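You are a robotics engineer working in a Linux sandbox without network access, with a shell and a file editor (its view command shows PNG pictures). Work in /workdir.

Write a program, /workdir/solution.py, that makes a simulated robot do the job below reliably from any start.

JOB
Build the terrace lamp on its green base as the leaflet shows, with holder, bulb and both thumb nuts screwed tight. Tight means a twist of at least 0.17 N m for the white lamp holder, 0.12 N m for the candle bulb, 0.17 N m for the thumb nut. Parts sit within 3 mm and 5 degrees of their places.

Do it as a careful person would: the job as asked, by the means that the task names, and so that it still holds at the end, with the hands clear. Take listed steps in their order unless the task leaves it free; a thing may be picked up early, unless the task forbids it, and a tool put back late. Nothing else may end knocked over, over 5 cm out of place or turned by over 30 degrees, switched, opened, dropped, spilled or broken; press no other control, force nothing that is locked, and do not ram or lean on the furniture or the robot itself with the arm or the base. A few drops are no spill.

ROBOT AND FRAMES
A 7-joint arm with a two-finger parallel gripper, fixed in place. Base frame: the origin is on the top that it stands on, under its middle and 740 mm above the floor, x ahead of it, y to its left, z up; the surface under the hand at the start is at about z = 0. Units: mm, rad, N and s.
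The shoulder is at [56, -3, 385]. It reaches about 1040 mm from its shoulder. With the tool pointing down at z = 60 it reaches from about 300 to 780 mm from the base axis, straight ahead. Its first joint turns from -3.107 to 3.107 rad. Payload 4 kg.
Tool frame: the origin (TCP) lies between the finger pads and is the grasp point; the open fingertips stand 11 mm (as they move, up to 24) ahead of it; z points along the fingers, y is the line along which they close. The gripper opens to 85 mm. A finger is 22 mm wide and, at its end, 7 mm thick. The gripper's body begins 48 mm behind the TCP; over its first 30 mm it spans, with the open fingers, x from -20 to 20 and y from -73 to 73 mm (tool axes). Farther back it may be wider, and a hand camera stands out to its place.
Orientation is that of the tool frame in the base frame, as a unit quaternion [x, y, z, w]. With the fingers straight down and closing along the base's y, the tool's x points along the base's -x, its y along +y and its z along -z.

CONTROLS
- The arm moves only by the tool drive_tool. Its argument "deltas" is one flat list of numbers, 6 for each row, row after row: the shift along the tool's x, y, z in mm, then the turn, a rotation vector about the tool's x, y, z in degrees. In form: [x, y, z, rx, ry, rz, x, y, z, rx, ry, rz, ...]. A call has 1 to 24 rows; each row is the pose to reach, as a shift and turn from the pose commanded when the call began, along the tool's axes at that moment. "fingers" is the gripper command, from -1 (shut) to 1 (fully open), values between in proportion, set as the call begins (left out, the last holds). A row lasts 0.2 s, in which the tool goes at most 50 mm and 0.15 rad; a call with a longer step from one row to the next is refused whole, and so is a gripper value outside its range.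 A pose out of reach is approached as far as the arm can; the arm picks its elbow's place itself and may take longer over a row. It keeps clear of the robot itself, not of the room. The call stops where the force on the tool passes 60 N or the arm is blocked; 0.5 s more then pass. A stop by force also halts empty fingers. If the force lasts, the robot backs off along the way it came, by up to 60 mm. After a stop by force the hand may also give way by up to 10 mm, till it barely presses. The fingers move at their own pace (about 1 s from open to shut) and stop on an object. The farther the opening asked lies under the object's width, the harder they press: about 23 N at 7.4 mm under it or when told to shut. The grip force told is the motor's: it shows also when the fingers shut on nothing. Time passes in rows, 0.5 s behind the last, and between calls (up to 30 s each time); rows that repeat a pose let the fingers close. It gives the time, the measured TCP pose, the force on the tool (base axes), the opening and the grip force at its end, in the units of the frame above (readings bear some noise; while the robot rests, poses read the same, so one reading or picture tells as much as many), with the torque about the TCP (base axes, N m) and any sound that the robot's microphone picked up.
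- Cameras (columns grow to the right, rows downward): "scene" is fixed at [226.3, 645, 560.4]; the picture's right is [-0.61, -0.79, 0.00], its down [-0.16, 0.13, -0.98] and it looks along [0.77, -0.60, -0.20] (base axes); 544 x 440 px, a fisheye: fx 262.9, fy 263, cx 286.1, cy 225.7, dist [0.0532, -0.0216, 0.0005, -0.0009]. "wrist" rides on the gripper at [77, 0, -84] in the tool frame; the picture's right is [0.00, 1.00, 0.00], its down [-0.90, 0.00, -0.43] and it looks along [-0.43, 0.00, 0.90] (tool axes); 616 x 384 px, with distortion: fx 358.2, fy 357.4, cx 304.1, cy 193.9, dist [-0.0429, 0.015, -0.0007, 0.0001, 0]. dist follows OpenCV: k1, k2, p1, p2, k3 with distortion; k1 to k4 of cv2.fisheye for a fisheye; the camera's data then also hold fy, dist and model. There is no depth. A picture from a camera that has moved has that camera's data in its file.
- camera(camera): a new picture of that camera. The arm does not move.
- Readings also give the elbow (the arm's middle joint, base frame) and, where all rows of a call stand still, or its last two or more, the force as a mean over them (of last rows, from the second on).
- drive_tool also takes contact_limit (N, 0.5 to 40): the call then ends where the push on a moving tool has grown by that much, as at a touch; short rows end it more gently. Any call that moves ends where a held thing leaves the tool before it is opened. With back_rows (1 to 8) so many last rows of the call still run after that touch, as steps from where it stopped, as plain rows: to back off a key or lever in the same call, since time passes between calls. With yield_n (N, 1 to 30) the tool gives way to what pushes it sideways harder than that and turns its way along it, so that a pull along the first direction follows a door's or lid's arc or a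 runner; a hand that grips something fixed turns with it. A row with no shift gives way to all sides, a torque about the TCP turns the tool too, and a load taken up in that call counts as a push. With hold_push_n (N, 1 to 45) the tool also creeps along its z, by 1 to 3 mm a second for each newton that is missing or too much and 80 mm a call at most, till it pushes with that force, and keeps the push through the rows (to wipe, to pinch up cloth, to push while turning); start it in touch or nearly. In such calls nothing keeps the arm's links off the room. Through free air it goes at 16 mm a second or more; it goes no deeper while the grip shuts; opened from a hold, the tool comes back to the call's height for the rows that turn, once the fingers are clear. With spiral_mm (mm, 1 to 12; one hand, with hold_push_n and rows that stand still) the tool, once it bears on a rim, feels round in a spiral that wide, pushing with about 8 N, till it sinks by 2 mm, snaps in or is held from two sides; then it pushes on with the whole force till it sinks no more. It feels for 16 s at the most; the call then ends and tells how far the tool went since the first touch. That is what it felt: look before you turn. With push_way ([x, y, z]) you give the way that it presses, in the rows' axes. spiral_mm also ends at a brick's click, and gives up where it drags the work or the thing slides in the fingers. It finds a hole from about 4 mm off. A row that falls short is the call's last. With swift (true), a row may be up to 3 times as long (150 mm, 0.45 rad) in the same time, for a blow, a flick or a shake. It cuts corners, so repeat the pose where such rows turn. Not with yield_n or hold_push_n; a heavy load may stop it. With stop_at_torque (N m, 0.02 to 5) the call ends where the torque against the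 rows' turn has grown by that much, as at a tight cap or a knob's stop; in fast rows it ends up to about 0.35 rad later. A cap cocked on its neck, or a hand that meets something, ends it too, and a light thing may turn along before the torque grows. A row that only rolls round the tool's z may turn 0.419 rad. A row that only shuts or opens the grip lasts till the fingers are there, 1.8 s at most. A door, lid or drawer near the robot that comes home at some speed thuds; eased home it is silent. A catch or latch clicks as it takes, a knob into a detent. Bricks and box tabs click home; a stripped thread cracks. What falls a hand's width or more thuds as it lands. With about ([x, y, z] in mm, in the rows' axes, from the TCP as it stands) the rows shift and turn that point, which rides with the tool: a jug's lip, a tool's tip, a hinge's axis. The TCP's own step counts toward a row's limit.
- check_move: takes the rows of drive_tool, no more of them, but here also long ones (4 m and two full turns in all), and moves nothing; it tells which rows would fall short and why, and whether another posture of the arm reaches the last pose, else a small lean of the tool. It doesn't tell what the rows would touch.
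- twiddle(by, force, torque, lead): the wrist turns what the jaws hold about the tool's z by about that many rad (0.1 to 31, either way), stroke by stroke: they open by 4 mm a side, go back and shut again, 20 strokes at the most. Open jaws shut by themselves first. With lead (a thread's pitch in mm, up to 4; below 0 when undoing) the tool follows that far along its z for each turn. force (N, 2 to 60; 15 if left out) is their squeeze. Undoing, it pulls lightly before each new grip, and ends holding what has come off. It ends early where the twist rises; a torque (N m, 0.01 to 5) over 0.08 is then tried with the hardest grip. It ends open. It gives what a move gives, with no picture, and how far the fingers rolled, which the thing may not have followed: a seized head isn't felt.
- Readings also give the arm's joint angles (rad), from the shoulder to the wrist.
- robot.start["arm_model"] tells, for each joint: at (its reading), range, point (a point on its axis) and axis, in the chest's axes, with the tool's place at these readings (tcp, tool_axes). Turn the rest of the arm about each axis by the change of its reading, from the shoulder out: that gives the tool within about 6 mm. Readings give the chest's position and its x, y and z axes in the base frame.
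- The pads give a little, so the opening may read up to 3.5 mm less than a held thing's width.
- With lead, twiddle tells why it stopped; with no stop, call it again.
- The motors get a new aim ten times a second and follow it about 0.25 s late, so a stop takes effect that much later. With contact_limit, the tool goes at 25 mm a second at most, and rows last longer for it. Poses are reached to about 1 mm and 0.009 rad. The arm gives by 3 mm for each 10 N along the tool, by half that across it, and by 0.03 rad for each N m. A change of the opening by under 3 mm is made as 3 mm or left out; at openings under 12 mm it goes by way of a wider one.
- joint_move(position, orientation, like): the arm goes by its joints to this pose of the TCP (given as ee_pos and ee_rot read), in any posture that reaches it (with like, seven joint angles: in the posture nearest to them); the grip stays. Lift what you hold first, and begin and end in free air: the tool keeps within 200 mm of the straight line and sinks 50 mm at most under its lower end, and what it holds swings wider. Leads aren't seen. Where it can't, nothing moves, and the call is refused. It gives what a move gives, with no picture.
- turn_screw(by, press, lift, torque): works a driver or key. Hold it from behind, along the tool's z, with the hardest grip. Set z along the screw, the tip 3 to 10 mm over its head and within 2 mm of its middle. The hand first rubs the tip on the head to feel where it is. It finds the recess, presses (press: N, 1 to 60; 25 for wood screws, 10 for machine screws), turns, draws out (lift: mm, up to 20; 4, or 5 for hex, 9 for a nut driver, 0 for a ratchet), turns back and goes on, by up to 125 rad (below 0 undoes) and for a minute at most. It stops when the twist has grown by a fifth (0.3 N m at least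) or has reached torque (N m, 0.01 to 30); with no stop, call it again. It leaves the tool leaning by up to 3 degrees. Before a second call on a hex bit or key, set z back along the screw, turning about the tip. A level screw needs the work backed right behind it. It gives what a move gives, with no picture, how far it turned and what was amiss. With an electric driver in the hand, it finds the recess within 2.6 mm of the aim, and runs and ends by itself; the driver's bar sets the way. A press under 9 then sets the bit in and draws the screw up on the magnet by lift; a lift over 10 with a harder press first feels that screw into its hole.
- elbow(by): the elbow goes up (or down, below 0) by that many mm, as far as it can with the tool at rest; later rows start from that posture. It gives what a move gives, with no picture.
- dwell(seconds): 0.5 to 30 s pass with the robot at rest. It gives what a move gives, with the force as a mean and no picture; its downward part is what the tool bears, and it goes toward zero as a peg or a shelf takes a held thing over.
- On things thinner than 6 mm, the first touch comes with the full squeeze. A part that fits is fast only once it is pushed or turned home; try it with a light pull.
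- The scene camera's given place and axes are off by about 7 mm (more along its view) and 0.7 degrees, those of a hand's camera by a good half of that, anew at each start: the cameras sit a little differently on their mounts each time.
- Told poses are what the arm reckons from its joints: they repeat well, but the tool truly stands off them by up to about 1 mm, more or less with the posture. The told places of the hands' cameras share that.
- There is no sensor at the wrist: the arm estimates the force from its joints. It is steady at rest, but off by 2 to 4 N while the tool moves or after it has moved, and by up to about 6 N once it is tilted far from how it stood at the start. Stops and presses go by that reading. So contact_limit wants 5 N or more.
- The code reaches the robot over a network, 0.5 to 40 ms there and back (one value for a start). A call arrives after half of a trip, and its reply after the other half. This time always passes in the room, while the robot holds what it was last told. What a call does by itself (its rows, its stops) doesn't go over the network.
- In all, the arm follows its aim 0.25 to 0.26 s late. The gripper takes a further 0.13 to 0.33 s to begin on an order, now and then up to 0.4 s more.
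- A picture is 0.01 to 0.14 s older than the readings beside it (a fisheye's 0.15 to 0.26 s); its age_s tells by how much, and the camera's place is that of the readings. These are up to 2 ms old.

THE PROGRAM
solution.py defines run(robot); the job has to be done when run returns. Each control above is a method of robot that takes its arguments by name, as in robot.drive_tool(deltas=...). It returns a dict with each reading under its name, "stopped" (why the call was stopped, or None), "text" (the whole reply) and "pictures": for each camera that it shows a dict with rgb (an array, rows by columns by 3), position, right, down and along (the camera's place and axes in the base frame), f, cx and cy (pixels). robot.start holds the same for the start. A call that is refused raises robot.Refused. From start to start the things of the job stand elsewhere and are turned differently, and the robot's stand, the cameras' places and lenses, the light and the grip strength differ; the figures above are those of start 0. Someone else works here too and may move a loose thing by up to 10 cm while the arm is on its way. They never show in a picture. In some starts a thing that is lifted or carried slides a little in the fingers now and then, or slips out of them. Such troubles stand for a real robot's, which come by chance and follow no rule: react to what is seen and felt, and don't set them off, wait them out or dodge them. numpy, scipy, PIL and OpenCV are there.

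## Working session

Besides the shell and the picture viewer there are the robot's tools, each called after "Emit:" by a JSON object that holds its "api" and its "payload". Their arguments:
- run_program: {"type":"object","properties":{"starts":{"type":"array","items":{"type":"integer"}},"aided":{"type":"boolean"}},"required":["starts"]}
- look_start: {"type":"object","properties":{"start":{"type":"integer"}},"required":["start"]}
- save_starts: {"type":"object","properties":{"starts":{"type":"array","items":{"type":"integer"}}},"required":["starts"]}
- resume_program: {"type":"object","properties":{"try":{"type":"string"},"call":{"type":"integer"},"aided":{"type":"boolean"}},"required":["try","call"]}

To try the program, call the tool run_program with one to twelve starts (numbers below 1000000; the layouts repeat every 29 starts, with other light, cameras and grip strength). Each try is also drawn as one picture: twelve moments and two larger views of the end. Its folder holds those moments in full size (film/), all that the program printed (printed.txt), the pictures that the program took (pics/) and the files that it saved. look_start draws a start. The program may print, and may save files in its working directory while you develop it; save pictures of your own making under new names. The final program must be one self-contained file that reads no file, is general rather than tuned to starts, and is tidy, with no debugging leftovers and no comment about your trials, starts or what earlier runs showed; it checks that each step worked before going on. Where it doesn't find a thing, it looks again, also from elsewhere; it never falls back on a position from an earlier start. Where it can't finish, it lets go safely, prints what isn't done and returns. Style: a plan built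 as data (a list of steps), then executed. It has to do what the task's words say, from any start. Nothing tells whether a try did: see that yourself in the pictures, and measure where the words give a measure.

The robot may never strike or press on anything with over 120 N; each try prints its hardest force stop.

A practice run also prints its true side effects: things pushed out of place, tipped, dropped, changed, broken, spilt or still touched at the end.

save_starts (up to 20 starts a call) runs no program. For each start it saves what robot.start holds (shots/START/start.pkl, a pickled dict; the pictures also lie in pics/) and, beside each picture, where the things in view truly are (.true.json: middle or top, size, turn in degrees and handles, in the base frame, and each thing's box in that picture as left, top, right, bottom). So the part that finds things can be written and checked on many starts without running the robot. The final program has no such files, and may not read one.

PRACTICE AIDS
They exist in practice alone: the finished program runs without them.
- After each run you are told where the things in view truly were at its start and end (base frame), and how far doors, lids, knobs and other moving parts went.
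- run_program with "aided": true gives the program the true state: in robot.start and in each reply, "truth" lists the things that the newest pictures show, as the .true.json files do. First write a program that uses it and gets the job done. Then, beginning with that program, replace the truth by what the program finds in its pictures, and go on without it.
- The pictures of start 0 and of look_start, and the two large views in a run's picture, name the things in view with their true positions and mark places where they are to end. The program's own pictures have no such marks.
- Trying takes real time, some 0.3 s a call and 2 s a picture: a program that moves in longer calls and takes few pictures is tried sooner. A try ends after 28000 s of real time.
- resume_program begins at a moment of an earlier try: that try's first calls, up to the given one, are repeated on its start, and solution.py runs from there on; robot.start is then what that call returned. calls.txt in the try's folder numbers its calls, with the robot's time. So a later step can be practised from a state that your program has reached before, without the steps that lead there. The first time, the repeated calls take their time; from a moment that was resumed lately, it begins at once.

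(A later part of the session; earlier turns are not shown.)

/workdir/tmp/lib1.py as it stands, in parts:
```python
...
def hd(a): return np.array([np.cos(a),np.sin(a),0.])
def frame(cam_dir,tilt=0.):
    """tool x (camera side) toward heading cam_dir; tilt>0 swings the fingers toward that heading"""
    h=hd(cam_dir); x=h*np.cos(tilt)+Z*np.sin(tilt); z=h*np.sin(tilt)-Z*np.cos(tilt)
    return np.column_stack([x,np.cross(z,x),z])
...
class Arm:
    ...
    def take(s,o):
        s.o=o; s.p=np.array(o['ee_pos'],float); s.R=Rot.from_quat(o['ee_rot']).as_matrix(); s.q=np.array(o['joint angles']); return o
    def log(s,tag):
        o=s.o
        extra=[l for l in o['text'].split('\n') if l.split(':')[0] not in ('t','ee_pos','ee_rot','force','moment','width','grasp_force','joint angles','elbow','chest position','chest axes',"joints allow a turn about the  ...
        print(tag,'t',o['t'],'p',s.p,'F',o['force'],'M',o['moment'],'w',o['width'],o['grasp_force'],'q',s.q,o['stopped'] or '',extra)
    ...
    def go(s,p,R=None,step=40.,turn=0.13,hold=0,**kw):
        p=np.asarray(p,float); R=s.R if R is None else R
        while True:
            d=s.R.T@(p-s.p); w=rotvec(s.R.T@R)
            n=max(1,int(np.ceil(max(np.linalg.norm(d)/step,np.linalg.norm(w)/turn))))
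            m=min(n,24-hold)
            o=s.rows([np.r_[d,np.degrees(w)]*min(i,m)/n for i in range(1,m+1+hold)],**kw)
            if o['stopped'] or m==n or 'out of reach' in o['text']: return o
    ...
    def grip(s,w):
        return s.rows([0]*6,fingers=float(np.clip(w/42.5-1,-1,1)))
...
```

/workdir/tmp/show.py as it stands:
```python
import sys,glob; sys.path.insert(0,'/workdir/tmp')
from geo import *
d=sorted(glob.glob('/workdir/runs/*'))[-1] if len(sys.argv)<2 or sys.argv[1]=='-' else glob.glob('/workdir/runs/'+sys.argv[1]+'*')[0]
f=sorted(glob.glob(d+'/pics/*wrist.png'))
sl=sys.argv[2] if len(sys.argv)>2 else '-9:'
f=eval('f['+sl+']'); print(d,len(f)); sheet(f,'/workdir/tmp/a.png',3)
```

View /workdir/tmp/a1.png

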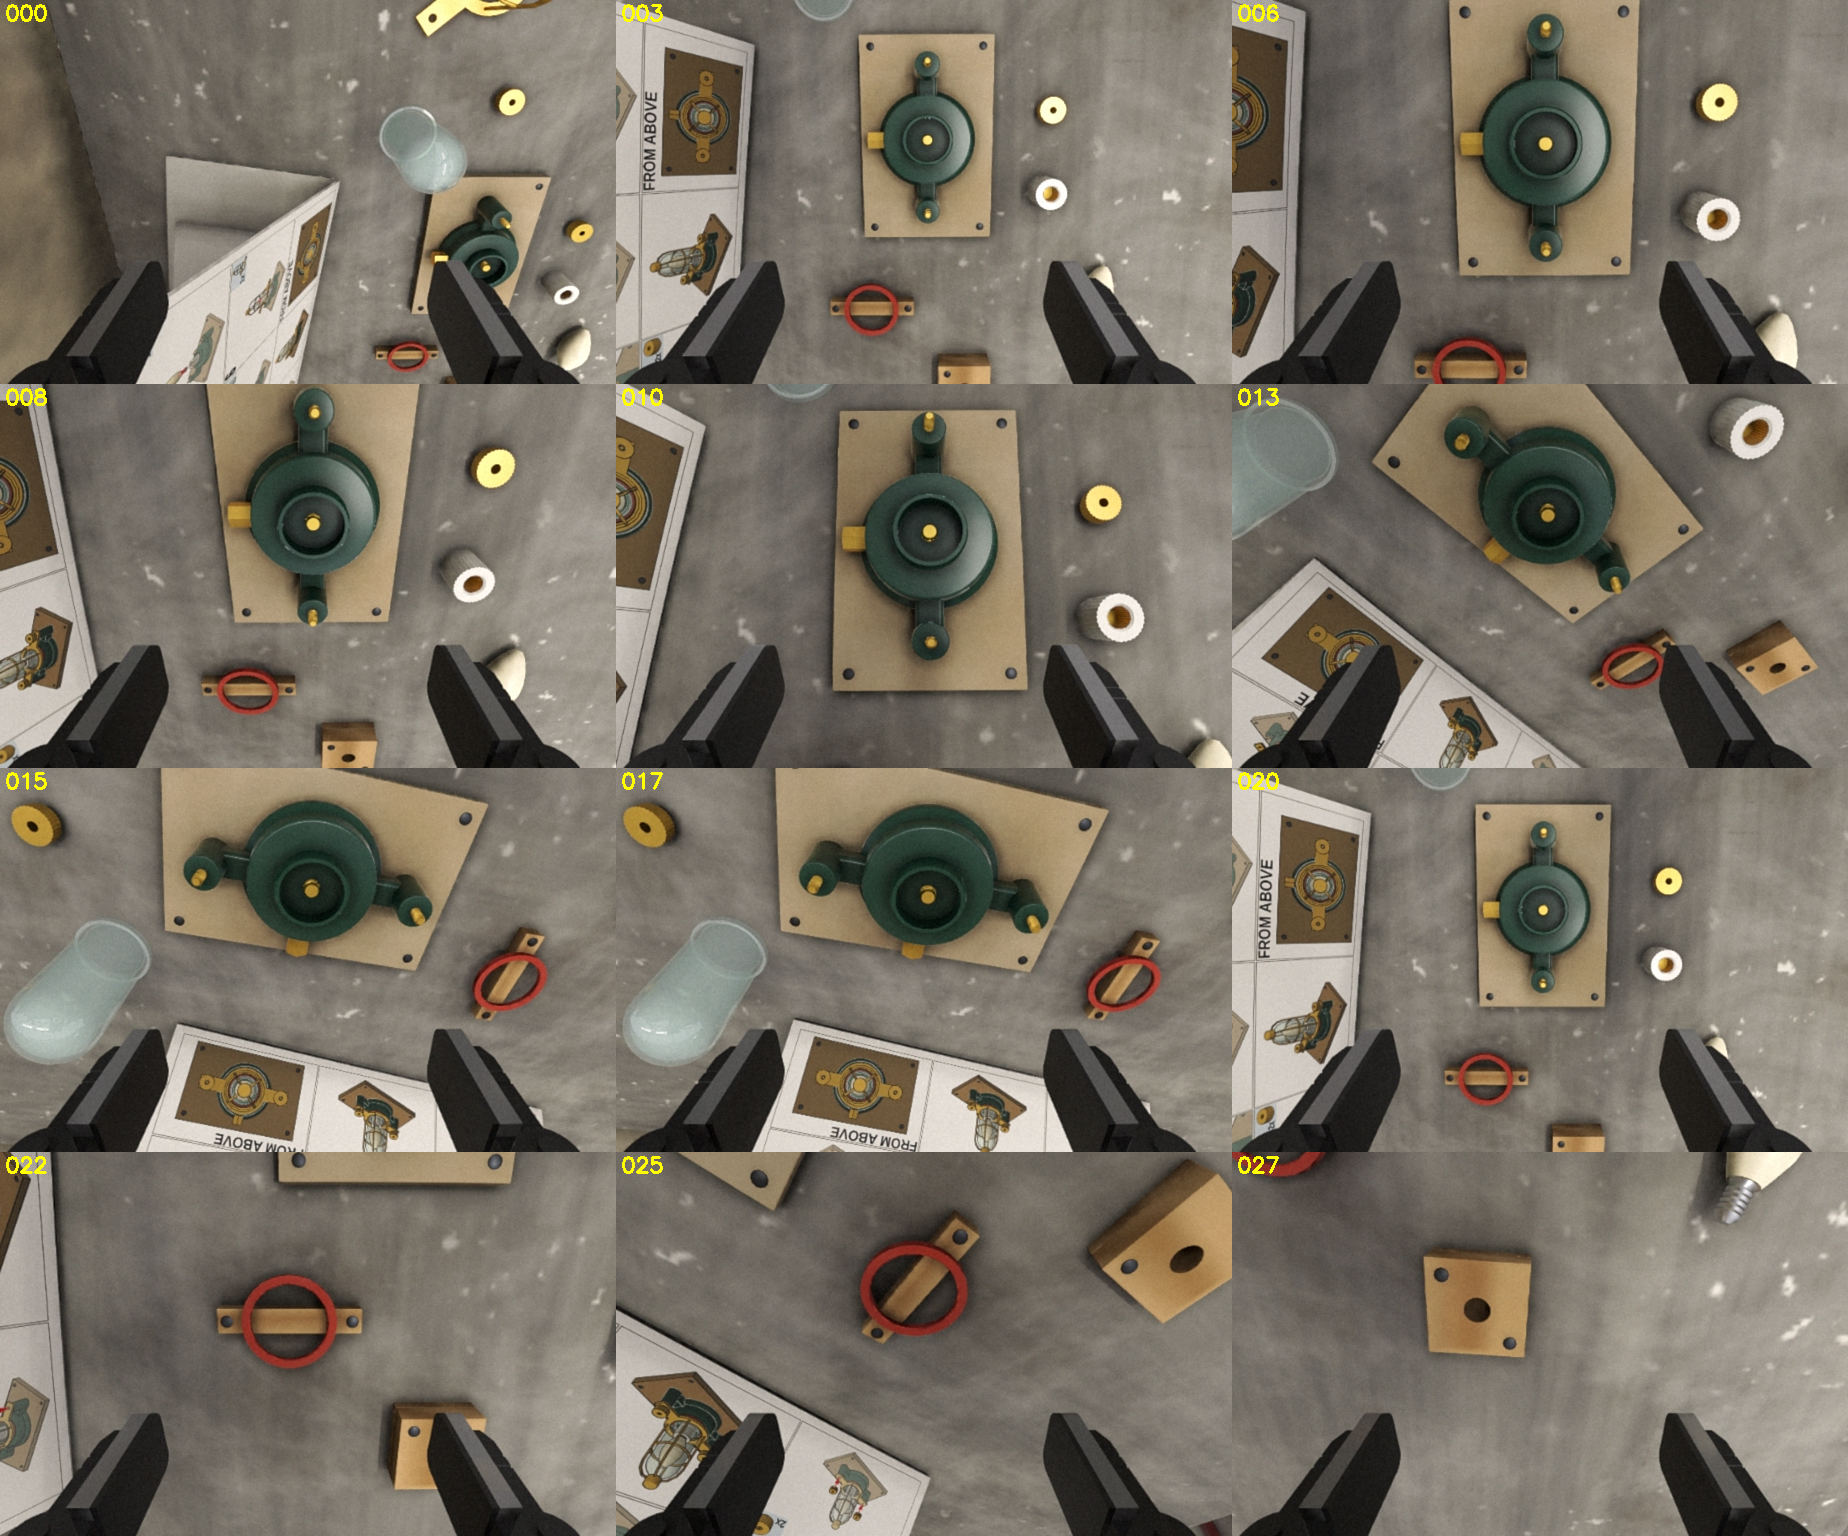

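View /workdir/tmp/a2.png

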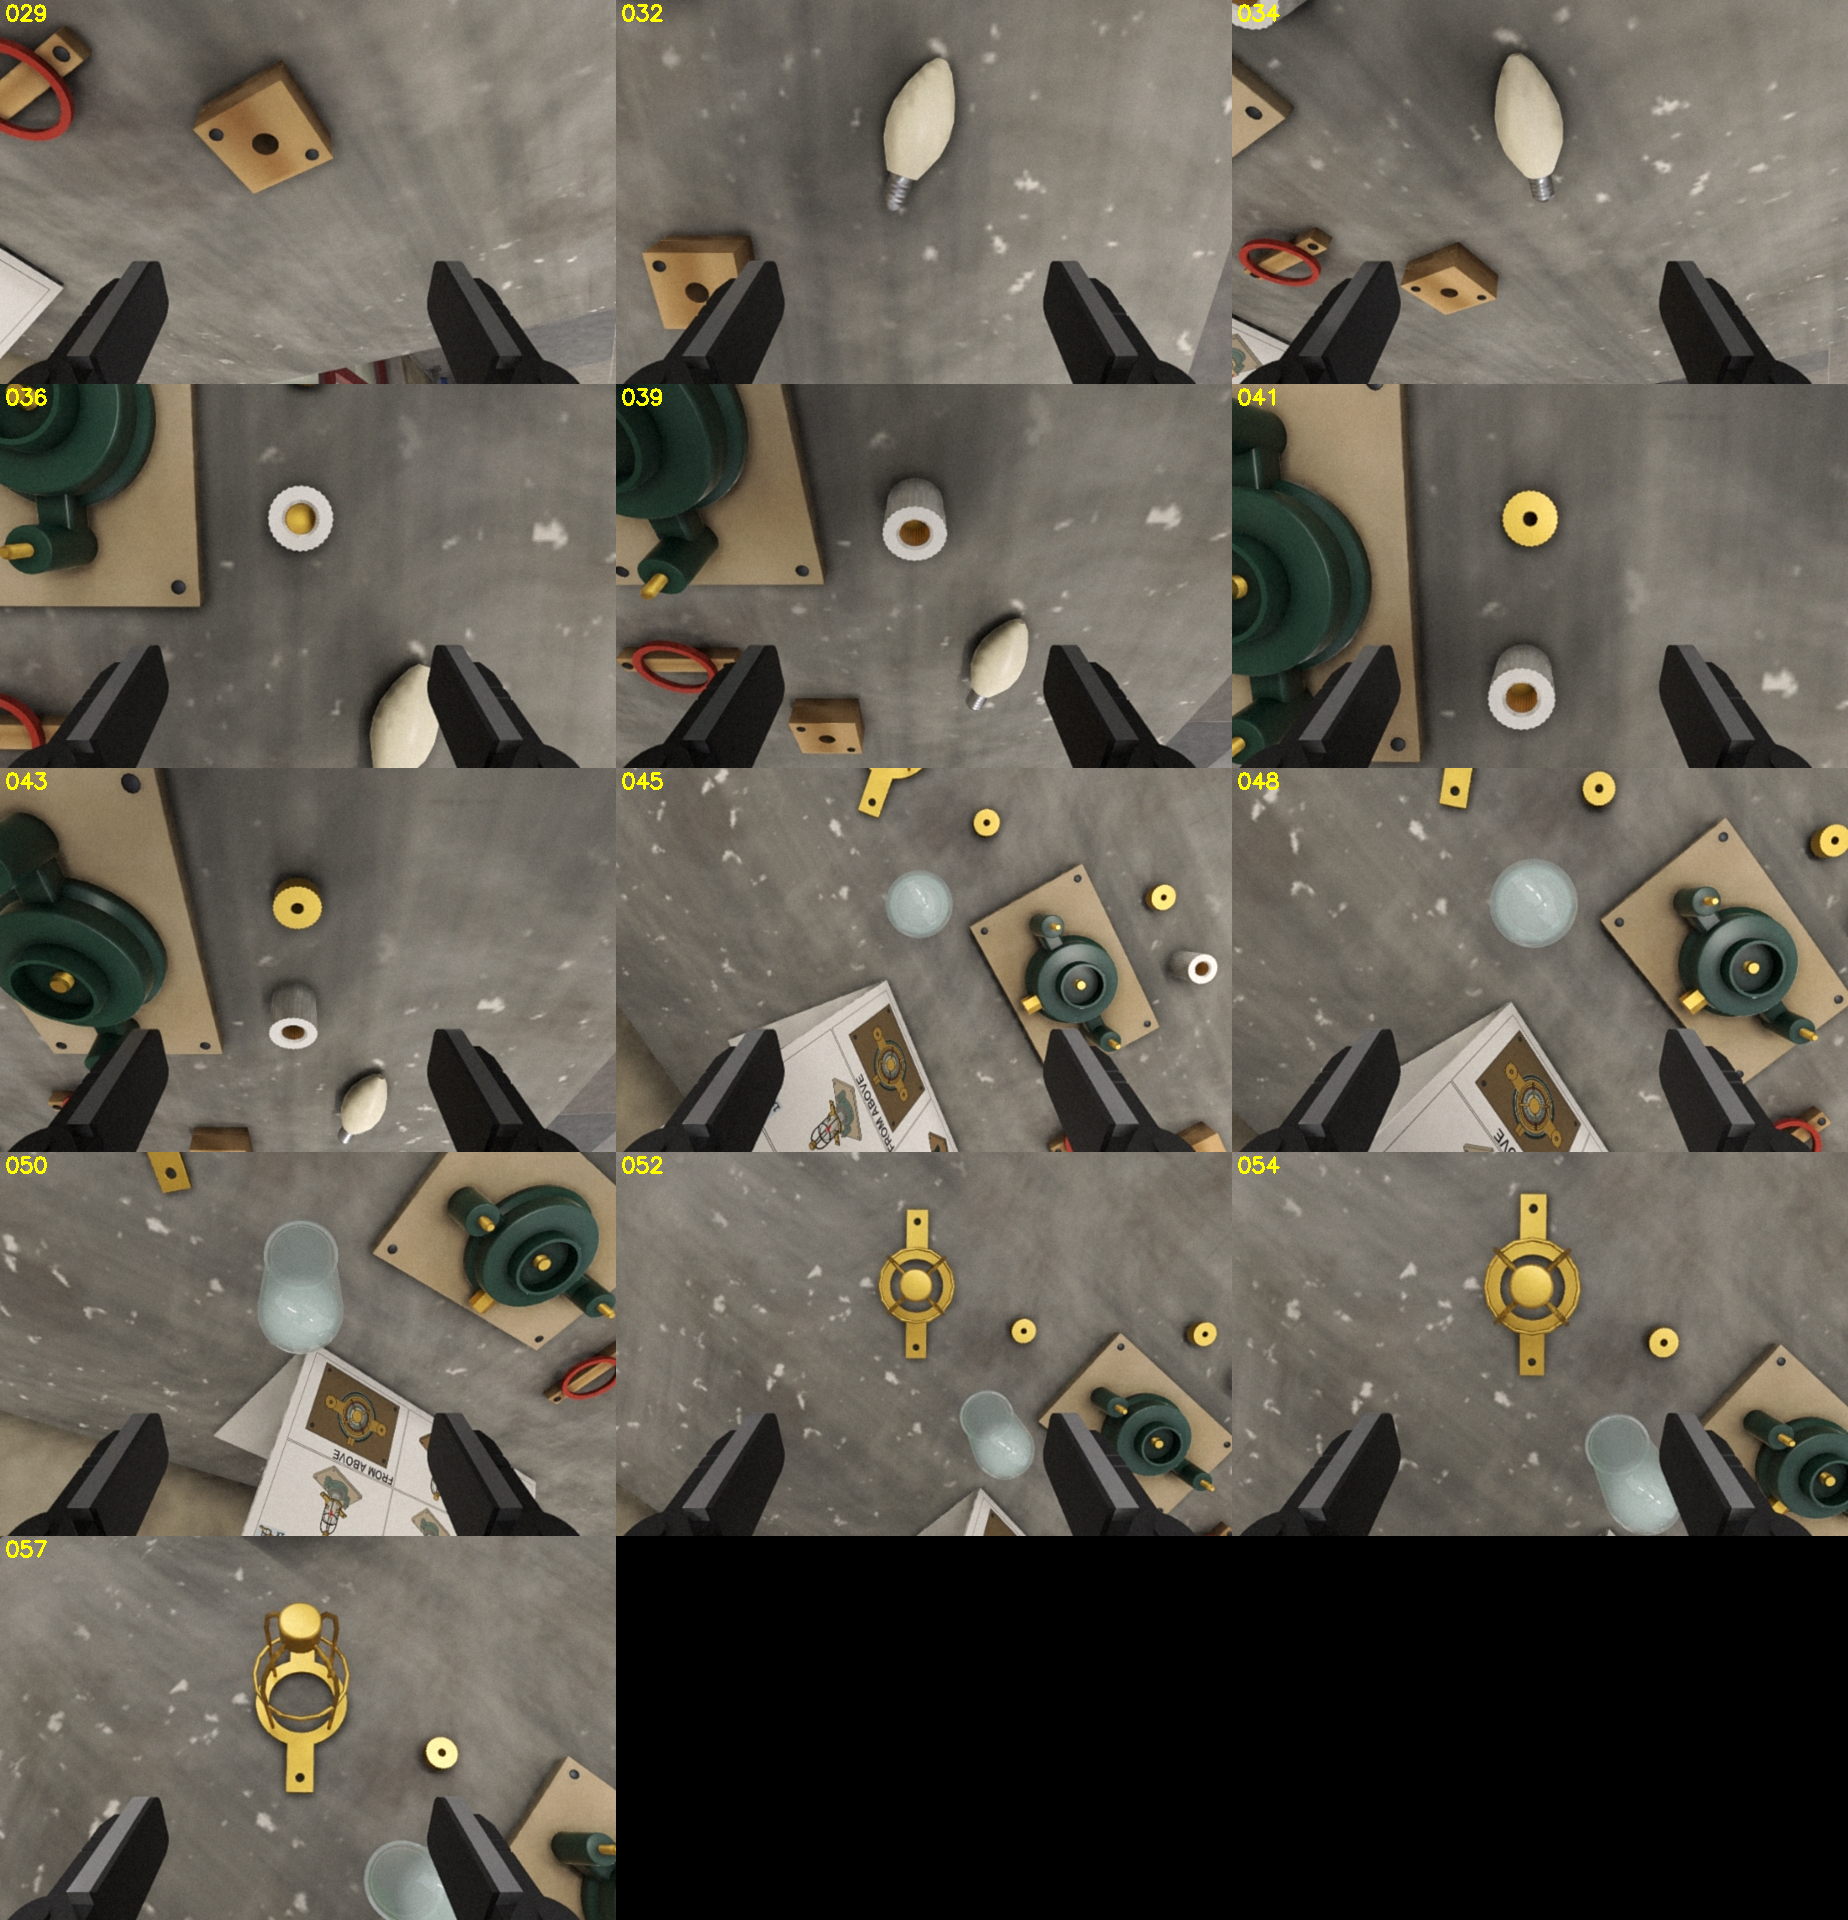

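```bash
cd /workdir; cat tmp/lib1.py > solution.py; cat >> solution.py <<'E'

def gt(a):
    o=a.r.camera(camera='wrist')
    t=[t for t in o['truth'] if 'gasket' in t['name']]
    if t: t=t[0]; print('   rel',np.array(t['centre'])-a.p,t['size'],t['yaw'],t['tilt'],t['foot_top_z']); return np.array(t['centre'])
    print('   not seen')
def run(robot):
    a=Arm(robot); a.log('start')
    a.grip(72); a.go(a.p+Z*110)
    G=np.array([690,-280,0.]); R=frame(np.radians(90),0)
    a.go(G+Z*200,R); a.log('pre')
    a.go(G+Z*60,R); a.go(G+Z*23,R,step=10); a.log('at'); gt(a)
    for w in (55,52,48,40):
        a.grip(w); a.log('grip'); gt(a)
        a.go(a.p+Z*6,step=10); a.log('lift'); gt(a)
        a.take(robot.dwell(seconds=3)); a.log('dw'); gt(a)
        a.go(G+Z*23,R,step=10); a.grip(70); gt(a)
E
```

```text
(no output)
```

Emit:
{"api": "resume_program", "payload": {"try": "015_start0", "call": 116, "aided": true}}

```text
start 0: the program ran to its end; ended at 281 s after 42 calls; force stops 0; side effects: none; picture: runs/018_start0/film.png
truly, at the start (base frame, mm): red gasket middle [690.0, -280.0, 15.0], turned 90.0 degrees; lamp glass middle [364.0, -319.0, 56.0], turned -83.0 degrees; brass guard middle [211.0, -258.0, 64.0], turned 129.0 degrees; white lamp holder middle [563.0, -100.0, 16.0], turned -125.0 degrees; candle bulb middle [684.0, -44.0, 18.0], turned -129.0 degrees; thumb nut middle [328.0, -221.0, 7.0], turned -56.0 degrees; thumb nut middle [482.0, -96.0, 7.0], turned -131.0 degrees; leaflet middle [610.0, -515.0, 133.0], turned 172.0 degrees
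truly, at the end (base frame, mm): red gasket middle [691.0, -281.0, 15.0], turned 91.0 degrees; lamp glass middle [364.0, -319.0, 56.0], turned -83.0 degrees; brass guard middle [211.0, -258.0, 64.0], turned 129.0 degrees; white lamp holder middle [510.0, -220.0, 52.0], turned -130.0 degrees; candle bulb middle [510.0, -220.0, 92.0], turned 48.0 degrees; thumb nut middle [328.0, -221.0, 7.0], turned -56.0 degrees; thumb nut middle [482.0, -96.0, 7.0], turned -131.0 degrees; leaflet middle [610.0, -515.0, 133.0], turned 172.0 degrees
79.6   28.3] F [-0.1, 0.4, -0.8] M [-0.17, -0.01, 0.13] w 55.2 0.4 q [-0.55  1.37 -0.43  0.7   0.47  1.12  1.81]  ['mean force: [-0.22, 0.46, -0.74]']
   rel [ 0.7 -0.4 -8.3] [58.0, 58.0, 5.0] 90.0 0 [17.0, 22.0]
   rel [-0.5 -1.2 -7.9] [58.0, 58.0, 5.0] 91.0 0 [12.0, 17.0]
grip t 258.5 p [ 690.5 -279.8   23. ] F [-0.5, 1.5, -0.8] M [-0.38, -0.14, 0.01] w 52.5 0.6 q [-0.54  1.4  -0.43  0.67  0.47  1.15  1.82]  ['mean force: [-0.54, 1.49, -0.88]']
   rel [ 0.5 -1.2 -8. ] [58.0, 58.0, 5.0] 91.0 0 [12.0, 17.0]
lift t 259.2 p [ 690.  -279.4   28.4] F [-1.8, 0.9, -0.2] M [-0.35, -0.32, 0.05] w 52.8 0.4 q [-0.54  1.38 -0.43  0.68  0.47  1.15  1.82]  []
   rel [  0.   -0.6 -12.4] [58.0, 58.0, 5.0] 91.0 0 [13.0, 18.0]
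dw t 262.7 p [ 690.  -279.4   29.3] F [-1.6, -0.1, -0.2] M [-0.23, -0.31, -0.01] w 52.5 0.8 q [-0.54  1.38 -0.43  0.68  0.47  1.15  1.82]  ['mean force: [-1.66, 0.24, -0.15]']
   rel [  0.   -0.6 -14.3] [58.0, 58.0, 5.0] 91.0 0 [12.0, 17.0]
   rel [-0.4 -0.8 -7.5] [58.0, 58.0, 5.0] 91.0 0 [12.0, 17.0]
grip t 266.5 p [ 690.  -280.6   22.6] F [0.8, 0.1, 1.2] M [-0.18, 0.03, 0.12] w 49.6 0.1 q [-0.54  1.39 -0.43  0.69  0.47  1.13  1.81]  ['mean force: [0.5, 0.22, 1.34]']
   rel [ 0.  -0.4 -7.6] [58.0, 58.0, 5.0] 91.0 0 [12.0, 17.0]
lift t 267.8 p [ 689.9 -280.6   28.6] F [-0.3, 1.3, -1.2] M [-0.41, -0.11, 0.17] w 46.1 0.6 q [-0.54  1.38 -0.43  0.7   0.47  1.13  1.81]  []
   rel [  0.1  -0.4 -13.6] [58.0, 58.0, 5.0] 91.0 0 [12.0, 17.0]
dw t 271.3 p [ 689.8 -280.5   28.3] F [-0.5, 1.7, -1.0] M [-0.44, -0.13, 0.14] w 48.0 0.3 q [-0.54  1.38 -0.43  0.7   0.47  1.13  1.81]  ['mean force: [-0.47, 1.49, -1.12]']
   rel [  0.2  -0.5 -13.3] [58.0, 58.0, 5.0] 91.0 0 [12.0, 17.0]
   rel [ 0.9 -1.3 -8.4] [58.0, 58.0, 5.0] 91.0 0 [12.0, 17.0]
grip t 274.4 p [ 690.4 -279.8   23.8] F [0.5, 1.4, 1.0] M [-0.51, 0.12, 0.09] w 40.8 0.4 q [-0.54  1.38 -0.43  0.7   0.47  1.12  1.81]  ['mean force: [0.05, 1.05, 0.58]']
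   rel [ 0.6 -1.2 -8.8] [58.0, 58.0, 5.0] 91.0 0 [12.0, 17.0]
lift t 275.1 p [ 689.7 -279.8   29.1] F [-1.2, 0.9, -2.2] M [-0.29, -0.09, 0.03] w 40.8 0.5 q [-0.55  1.38 -0.46  0.7   0.5   1.13  1.8 ]  []
   rel [  0.3  -1.2 -11.1] [58.0, 58.0, 5.0] 91.0 0 [15.0, 20.0]
dw t 278.6 p [ 690.  -280.    29.5] F [0.4, 0.0, -2.5] M [-0.23, 0.1, 0.07] w 40.8 0.5 q [-0.55  1.38 -0.46  0.7   0.5   1.13  1.8 ]  ['mean force: [0.45, -0.03, -2.5]']
   rel [  0.   -1.  -11.5] [58.0, 58.0, 5.0] 91.0 0 [16.0, 21.0]
   rel [ 0.6 -1.3 -8.1] [58.0, 58.0, 5.0] 91.0 0 [12.0, 17.0]
```

```bash
cd /workdir; cut -c1-130 runs/018_start0/printed.txt | head -14; python tmp/show.py 018 -18:
```

```text
start t 243.0 p [ 509.7 -219.7  104.7] F [0.6, -0.1, -1.0] M [-0.15, 0.14, 0.01] w 48.0 0.0 q [-0.67  0.88 -0.34  1.65  0.41  0.69
pre t 247.2 p [ 690.1 -280.   198.3] F [-1.1, 1.0, -0.9] M [-0.48, -0.26, 0.06] w 72.0 0.1 q [-0.54  1.18 -0.48  0.59  0.45  1.44 
at t 249.8 p [ 689.8 -279.8   22.1] F [-0.4, 1.2, -0.8] M [-0.35, 0.02, 0.12] w 72.0 0.1 q [-0.55  1.39 -0.43  0.7   0.47  1.12  1
   rel [ 0.2 -0.2 -7.1] [58.0, 58.0, 5.0] 90.0 0 [12.0, 17.0]
grip t 250.9 p [ 689.8 -279.8   22.1] F [0.4, 1.1, -0.1] M [-0.36, 0.14, 0.16] w 55.2 0.3 q [-0.55  1.39 -0.43  0.7   0.47  1.12  
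   rel [ 0.2 -0.2 -7.1] [58.0, 58.0, 5.0] 90.0 0 [12.0, 17.0]
lift t 251.6 p [ 689.2 -279.6   28.6] F [-0.3, 0.5, -0.7] M [-0.2, -0.02, 0.14] w 55.2 0.6 q [-0.55  1.37 -0.43  0.71  0.47  1.12 
   rel [ 0.8 -0.4 -8.6] [58.0, 58.0, 5.0] 90.0 0 [17.0, 23.0]
dw t 255.1 p [ 689.3 -279.6   28.3] F [-0.1, 0.4, -0.8] M [-0.17, -0.01, 0.13] w 55.2 0.4 q [-0.55  1.37 -0.43  0.7   0.47  1.12  
   rel [ 0.7 -0.4 -8.3] [58.0, 58.0, 5.0] 90.0 0 [17.0, 22.0]
   rel [-0.5 -1.2 -7.9] [58.0, 58.0, 5.0] 91.0 0 [12.0, 17.0]
grip t 258.5 p [ 690.5 -279.8   23. ] F [-0.5, 1.5, -0.8] M [-0.38, -0.14, 0.01] w 52.5 0.6 q [-0.54  1.4  -0.43  0.67  0.47  1.15
   rel [ 0.5 -1.2 -8. ] [58.0, 58.0, 5.0] 91.0 0 [12.0, 17.0]
lift t 259.2 p [ 690.  -279.4   28.4] F [-1.8, 0.9, -0.2] M [-0.35, -0.32, 0.05] w 52.8 0.4 q [-0.54  1.38 -0.43  0.68  0.47  1.15
/workdir/runs/018_start0 17
```

View /workdir/tmp/a.png

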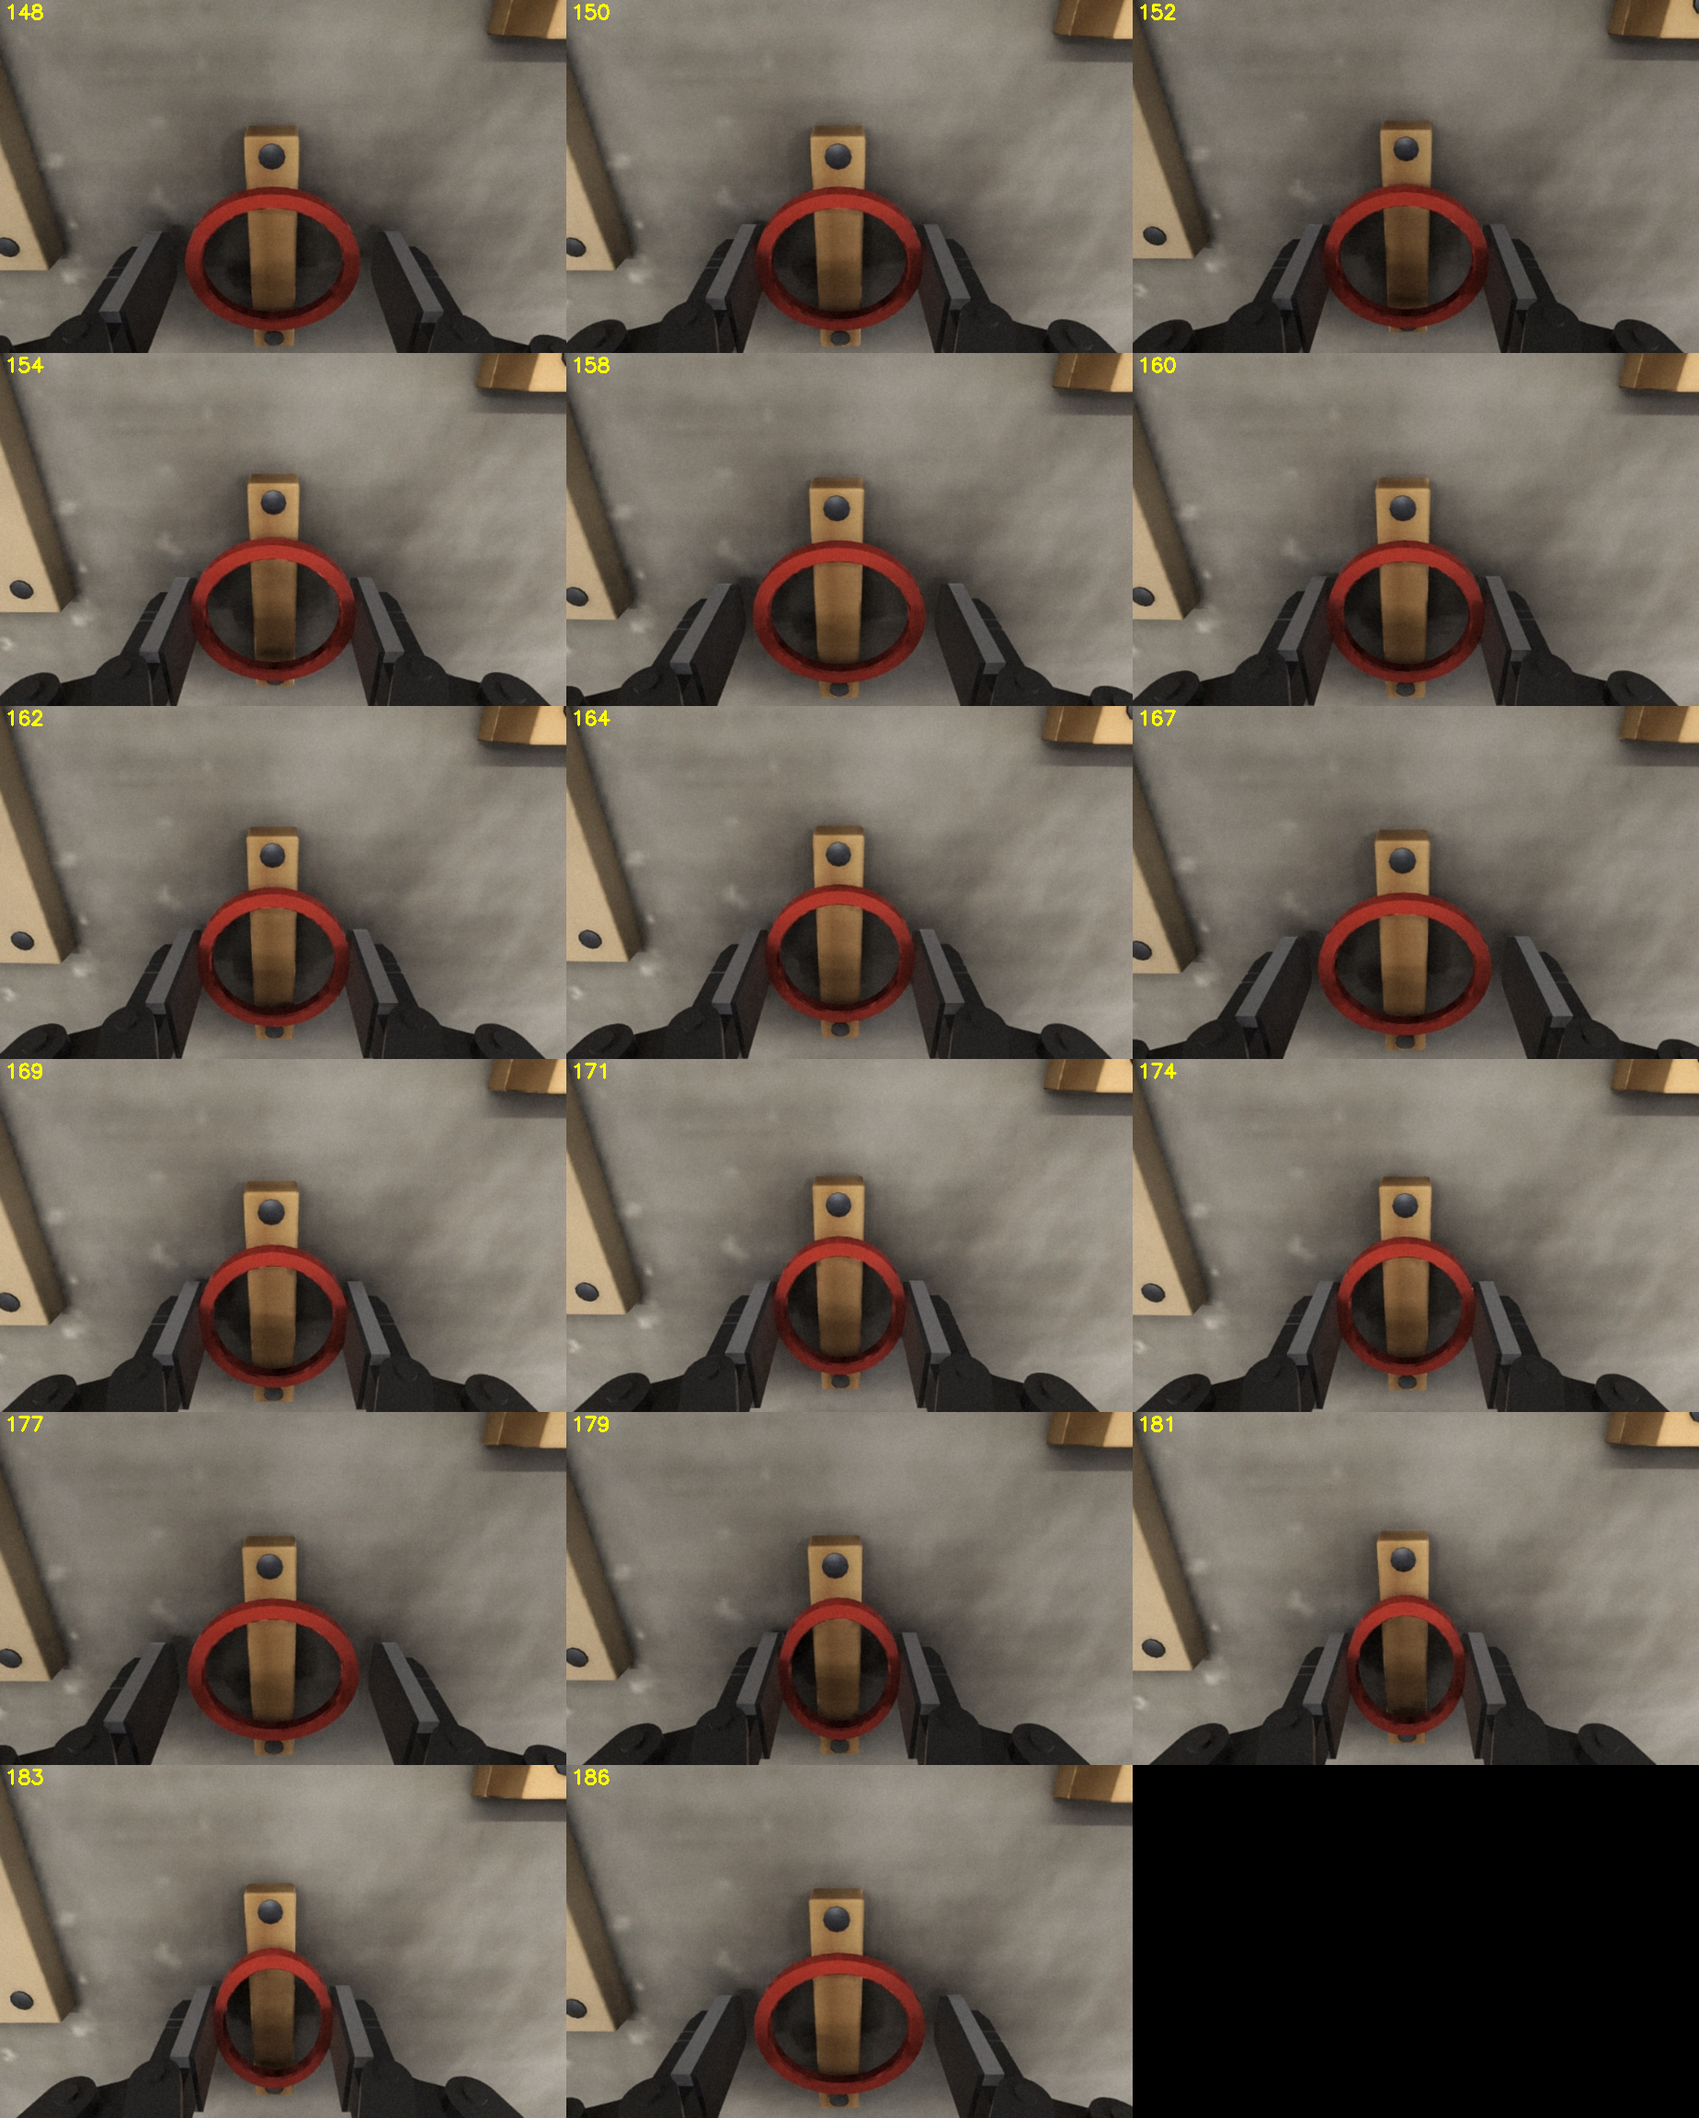

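```bash
cd /workdir; cat tmp/lib1.py > solution.py; cat >> solution.py <<'E'

def gt(a):
    o=a.r.camera(camera='wrist')
    t=[t for t in o['truth'] if 'gasket' in t['name']]
    if t: t=t[0]; print('   ring',t['centre'],'rel',np.array(t['centre'])-a.p,t['yaw'],t['tilt'],t['foot_top_z']); return np.array(t['centre'])
    print('   not seen')
def run(robot):
    a=Arm(robot); a.log('start')
    B=np.array([509.8,-220.1,0]); G=np.array([689.7,-280.3,0]); R=frame(np.radians(-90),np.radians(58)); h=hd(np.radians(-90)); X=np.array([1.,0,0])
    a.go(a.p+Z*30); a.grip(24)
    off=-26*X+(2-14.9)*h+Z*(22.3-1)      # TCP from ring bottom centre
    a.go(G+Z*32+off,R); a.go(G+Z*12+off,R,step=5); a.log('at'); gt(a)
    a.grip(0); a.log('grip'); gt(a); off=a.p-G-Z*12
    a.go(a.p+Z*30,step=10); a.log('lift'); gt(a)
    a.go(a.p+Z*110); a.go(B+Z*145+off-3*X,R); a.log('over'); gt(a)
    for z,dx in ((115,-3),(95,-3),(80,-3),(62,-1),(52,0),(50,0)):
        a.go(B+Z*z+off+dx*X,R,step=6); a.log(z); gt(a)
E
```

```text
(no output)
```

Emit:
{"api": "resume_program", "payload": {"try": "016_start0", "call": 124, "aided": true}}

```text
start 0: the program ran to its end; ended at 278 s after 24 calls; force stops 3, the hardest at 62 N; side effects: wl gasket is still touched; wl bulb is still touched; picture: runs/019_start0/film.png
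truly, at the start (base frame, mm): red gasket middle [690.0, -280.0, 15.0], turned 90.0 degrees; lamp glass middle [364.0, -319.0, 56.0], turned -83.0 degrees; brass guard middle [211.0, -258.0, 64.0], turned 129.0 degrees; white lamp holder middle [563.0, -100.0, 16.0], turned -125.0 degrees; candle bulb middle [684.0, -44.0, 18.0], turned -129.0 degrees; thumb nut middle [328.0, -221.0, 7.0], turned -56.0 degrees; thumb nut middle [482.0, -96.0, 7.0], turned -131.0 degrees; leaflet middle [610.0, -515.0, 133.0], turned 172.0 degrees
truly, at the end (base frame, mm): red gasket middle [504.0, -218.0, 92.0], turned 91.0 degrees; lamp glass middle [364.0, -319.0, 56.0], turned -83.0 degrees; brass guard middle [211.0, -258.0, 64.0], turned 129.0 degrees; white lamp holder middle [510.0, -220.0, 52.0], turned -130.0 degrees; candle bulb middle [510.0, -220.0, 92.0], turned 48.0 degrees; thumb nut middle [328.0, -221.0, 7.0], turned -56.0 degrees; thumb nut middle [482.0, -96.0, 7.0], turned -131.0 degrees; leaflet middle [610.0, -515.0, 133.0], turned 172.0 degrees
er t 268.9 p [ 480.9 -207.4  166. ] F [1.8, -1.5, 2.8] M [0.23, 0.19, -0.05] w 5.6 21.4 q [ 0.2   0.94  0.1   1.93  1.24  1.   -2.8 ]  []
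   ring [507.0, -218.0, 150.0] rel [ 26.1 -10.6 -16. ] 94.0 3 [146.0, 154.0]
115 t 270.6 p [ 481.5 -206.6  135.8] F [-0.6, -2.0, 3.6] M [0.33, -0.11, 0.28] w 5.6 21.7 q [ 0.2   1.01  0.11  1.91  1.26  0.97 -2.86]  []
   ring [508.0, -217.0, 120.0] rel [ 26.5 -10.4 -15.8] 94.0 3 [116.0, 124.0]
95 t 271.9 p [ 479.5 -207.6  118.1] F [-3.6, 1.1, 7.4] M [0.43, 0.12, 0.25] w 5.6 21.0 q [ 0.21  1.06  0.12  1.91  1.28  0.95 -2.91]  []
   ring [506.0, -218.0, 102.0] rel [ 26.5 -10.4 -16.1] 94.0 3 [98.0, 106.0]
80 t 273.0 p [ 477.6 -207.2  108.7] F [-13.8, 5.3, 25.4] M [0.11, 0.03, 0.33] w 5.6 20.9 q [ 0.21  1.09  0.11  1.9   1.29  0.96 -2.94]  []
   ring [504.0, -218.0, 93.0] rel [ 26.4 -10.8 -15.7] 94.0 4 [88.0, 98.0]
62 t 274.4 p [ 477.3 -206.4  108. ] F [-1.1, 2.1, 6.8] M [0.31, 0.2, 0.21] w 5.6 21.1 q [ 0.23  1.1   0.13  1.9   1.29  0.96 -2.97] stopped in row 4: the force on the tool passed its limit at 62 N (the readings are from after the stop); the commanded pose is now the measured one ['stops so far: 1, the hardest at 62 N', 'stopped in row 4: the force on the tool passed its limit at 62 N (the readings are from after the stop); the commanded pose is now the measured one']
   ring [504.0, -218.0, 93.0] rel [ 26.7 -11.6 -15. ] 92.0 5 [87.0, 99.0]
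52 t 276.0 p [ 477.3 -205.3  106.8] F [-2.6, 2.4, 7.7] M [0.34, -0.04, 0.35] w 5.6 20.7 q [ 0.26  1.11  0.14  1.91  1.3   0.96 -3.01] stopped in row 6: the force on the tool passed its limit at 61 N (the readings are from after the stop); the commanded pose is now the measured one ['stops so far: 2, the hardest at 62 N', 'stopped in row 6: the force on the tool passed its limit at 61 N (the readings are from after the stop); the commanded pose is now the measured one']
   ring [504.0, -217.0, 93.0] rel [ 26.7 -11.7 -13.8] 92.0 6 [86.0, 99.0]
50 t 277.7 p [ 477.3 -205.1  105.8] F [-2.9, 1.0, 7.2] M [0.28, -0.1, 0.43] w 6.1 21.0 q [ 0.26  1.12  0.15  1.9   1.29  0.96 -3.02] stopped in row 6: the force on the tool passed its limit at 62 N (the readings are from after the stop); the commanded pose is now the measured one ['stops so far: 3, the hardest at 62 N', 'stopped in row 6: the force on the tool passed its limit at 62 N (the readings are from after the stop); the commanded pose is now the measured one']
   ring [504.0, -218.0, 92.0] rel [ 26.7 -12.9 -13.8] 91.0 7 [85.0, 100.0]
```

```bash
cd /workdir; cut -c1-130 runs/019_start0/printed.txt ; python tmp/show.py 019 -9:
```

```text
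start t 259.2 p [ 689.6 -271.6   27. ] F [-1.3, -0.2, 3.3] M [0.21, -0.02, 0.5] w 72.0 0.0 q [ 0.01  1.47  0.08  0.93  1.09  1.11 
at t 263.7 p [ 664.3 -267.4   33.5] F [0.0, -1.1, 6.3] M [0.59, -0.08, 0.29] w 24.3 0.0 q [ 0.03  1.42  0.09  1.08  1.13  1.08 -2.
   ring [690.0, -280.0, 15.0] rel [ 25.7 -12.6 -18.5] 90.0 0 [12.0, 17.0]
grip t 265.0 p [ 664.  -267.4   33. ] F [0.9, -1.6, 2.6] M [0.36, 0.05, 0.28] w 5.6 21.2 q [ 0.03  1.42  0.09  1.08  1.13  1.08 -2
   ring [690.0, -278.0, 17.0] rel [ 26.  -10.6 -16. ] 94.0 2 [13.0, 21.0]
lift t 266.1 p [ 663.7 -267.6   63. ] F [-0.1, -0.5, 2.5] M [0.2, 0.19, 0.19] w 5.6 21.2 q [ 0.03  1.35  0.09  1.13  1.12  1.08 -2
   ring [690.0, -278.0, 47.0] rel [ 26.3 -10.4 -16. ] 94.0 2 [43.0, 51.0]
over t 268.9 p [ 480.9 -207.4  166. ] F [1.8, -1.5, 2.8] M [0.23, 0.19, -0.05] w 5.6 21.4 q [ 0.2   0.94  0.1   1.93  1.24  1.   -
   ring [507.0, -218.0, 150.0] rel [ 26.1 -10.6 -16. ] 94.0 3 [146.0, 154.0]
115 t 270.6 p [ 481.5 -206.6  135.8] F [-0.6, -2.0, 3.6] M [0.33, -0.11, 0.28] w 5.6 21.7 q [ 0.2   1.01  0.11  1.91  1.26  0.97 -
   ring [508.0, -217.0, 120.0] rel [ 26.5 -10.4 -15.8] 94.0 3 [116.0, 124.0]
95 t 271.9 p [ 479.5 -207.6  118.1] F [-3.6, 1.1, 7.4] M [0.43, 0.12, 0.25] w 5.6 21.0 q [ 0.21  1.06  0.12  1.91  1.28  0.95 -2.9
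   ring [506.0, -218.0, 102.0] rel [ 26.5 -10.4 -16.1] 94.0 3 [98.0, 106.0]
80 t 273.0 p [ 477.6 -207.2  108.7] F [-13.8, 5.3, 25.4] M [0.11, 0.03, 0.33] w 5.6 20.9 q [ 0.21  1.09  0.11  1.9   1.29  0.96 -2
   ring [504.0, -218.0, 93.0] rel [ 26.4 -10.8 -15.7] 94.0 4 [88.0, 98.0]
62 t 274.4 p [ 477.3 -206.4  108. ] F [-1.1, 2.1, 6.8] M [0.31, 0.2, 0.21] w 5.6 21.1 q [ 0.23  1.1   0.13  1.9   1.29  0.96 -2.97
   ring [504.0, -218.0, 93.0] rel [ 26.7 -11.6 -15. ] 92.0 5 [87.0, 99.0]
52 t 276.0 p [ 477.3 -205.3  106.8] F [-2.6, 2.4, 7.7] M [0.34, -0.04, 0.35] w 5.6 20.7 q [ 0.26  1.11  0.14  1.91  1.3   0.96 -3.
   ring [504.0, -217.0, 93.0] rel [ 26.7 -11.7 -13.8] 92.0 6 [86.0, 99.0]
50 t 277.7 p [ 477.3 -205.1  105.8] F [-2.9, 1.0, 7.2] M [0.28, -0.1, 0.43] w 6.1 21.0 q [ 0.26  1.12  0.15  1.9   1.29  0.96 -3.0
   ring [504.0, -218.0, 92.0] rel [ 26.7 -12.9 -13.8] 91.0 7 [85.0, 100.0]
/workdir/runs/019_start0 9
```

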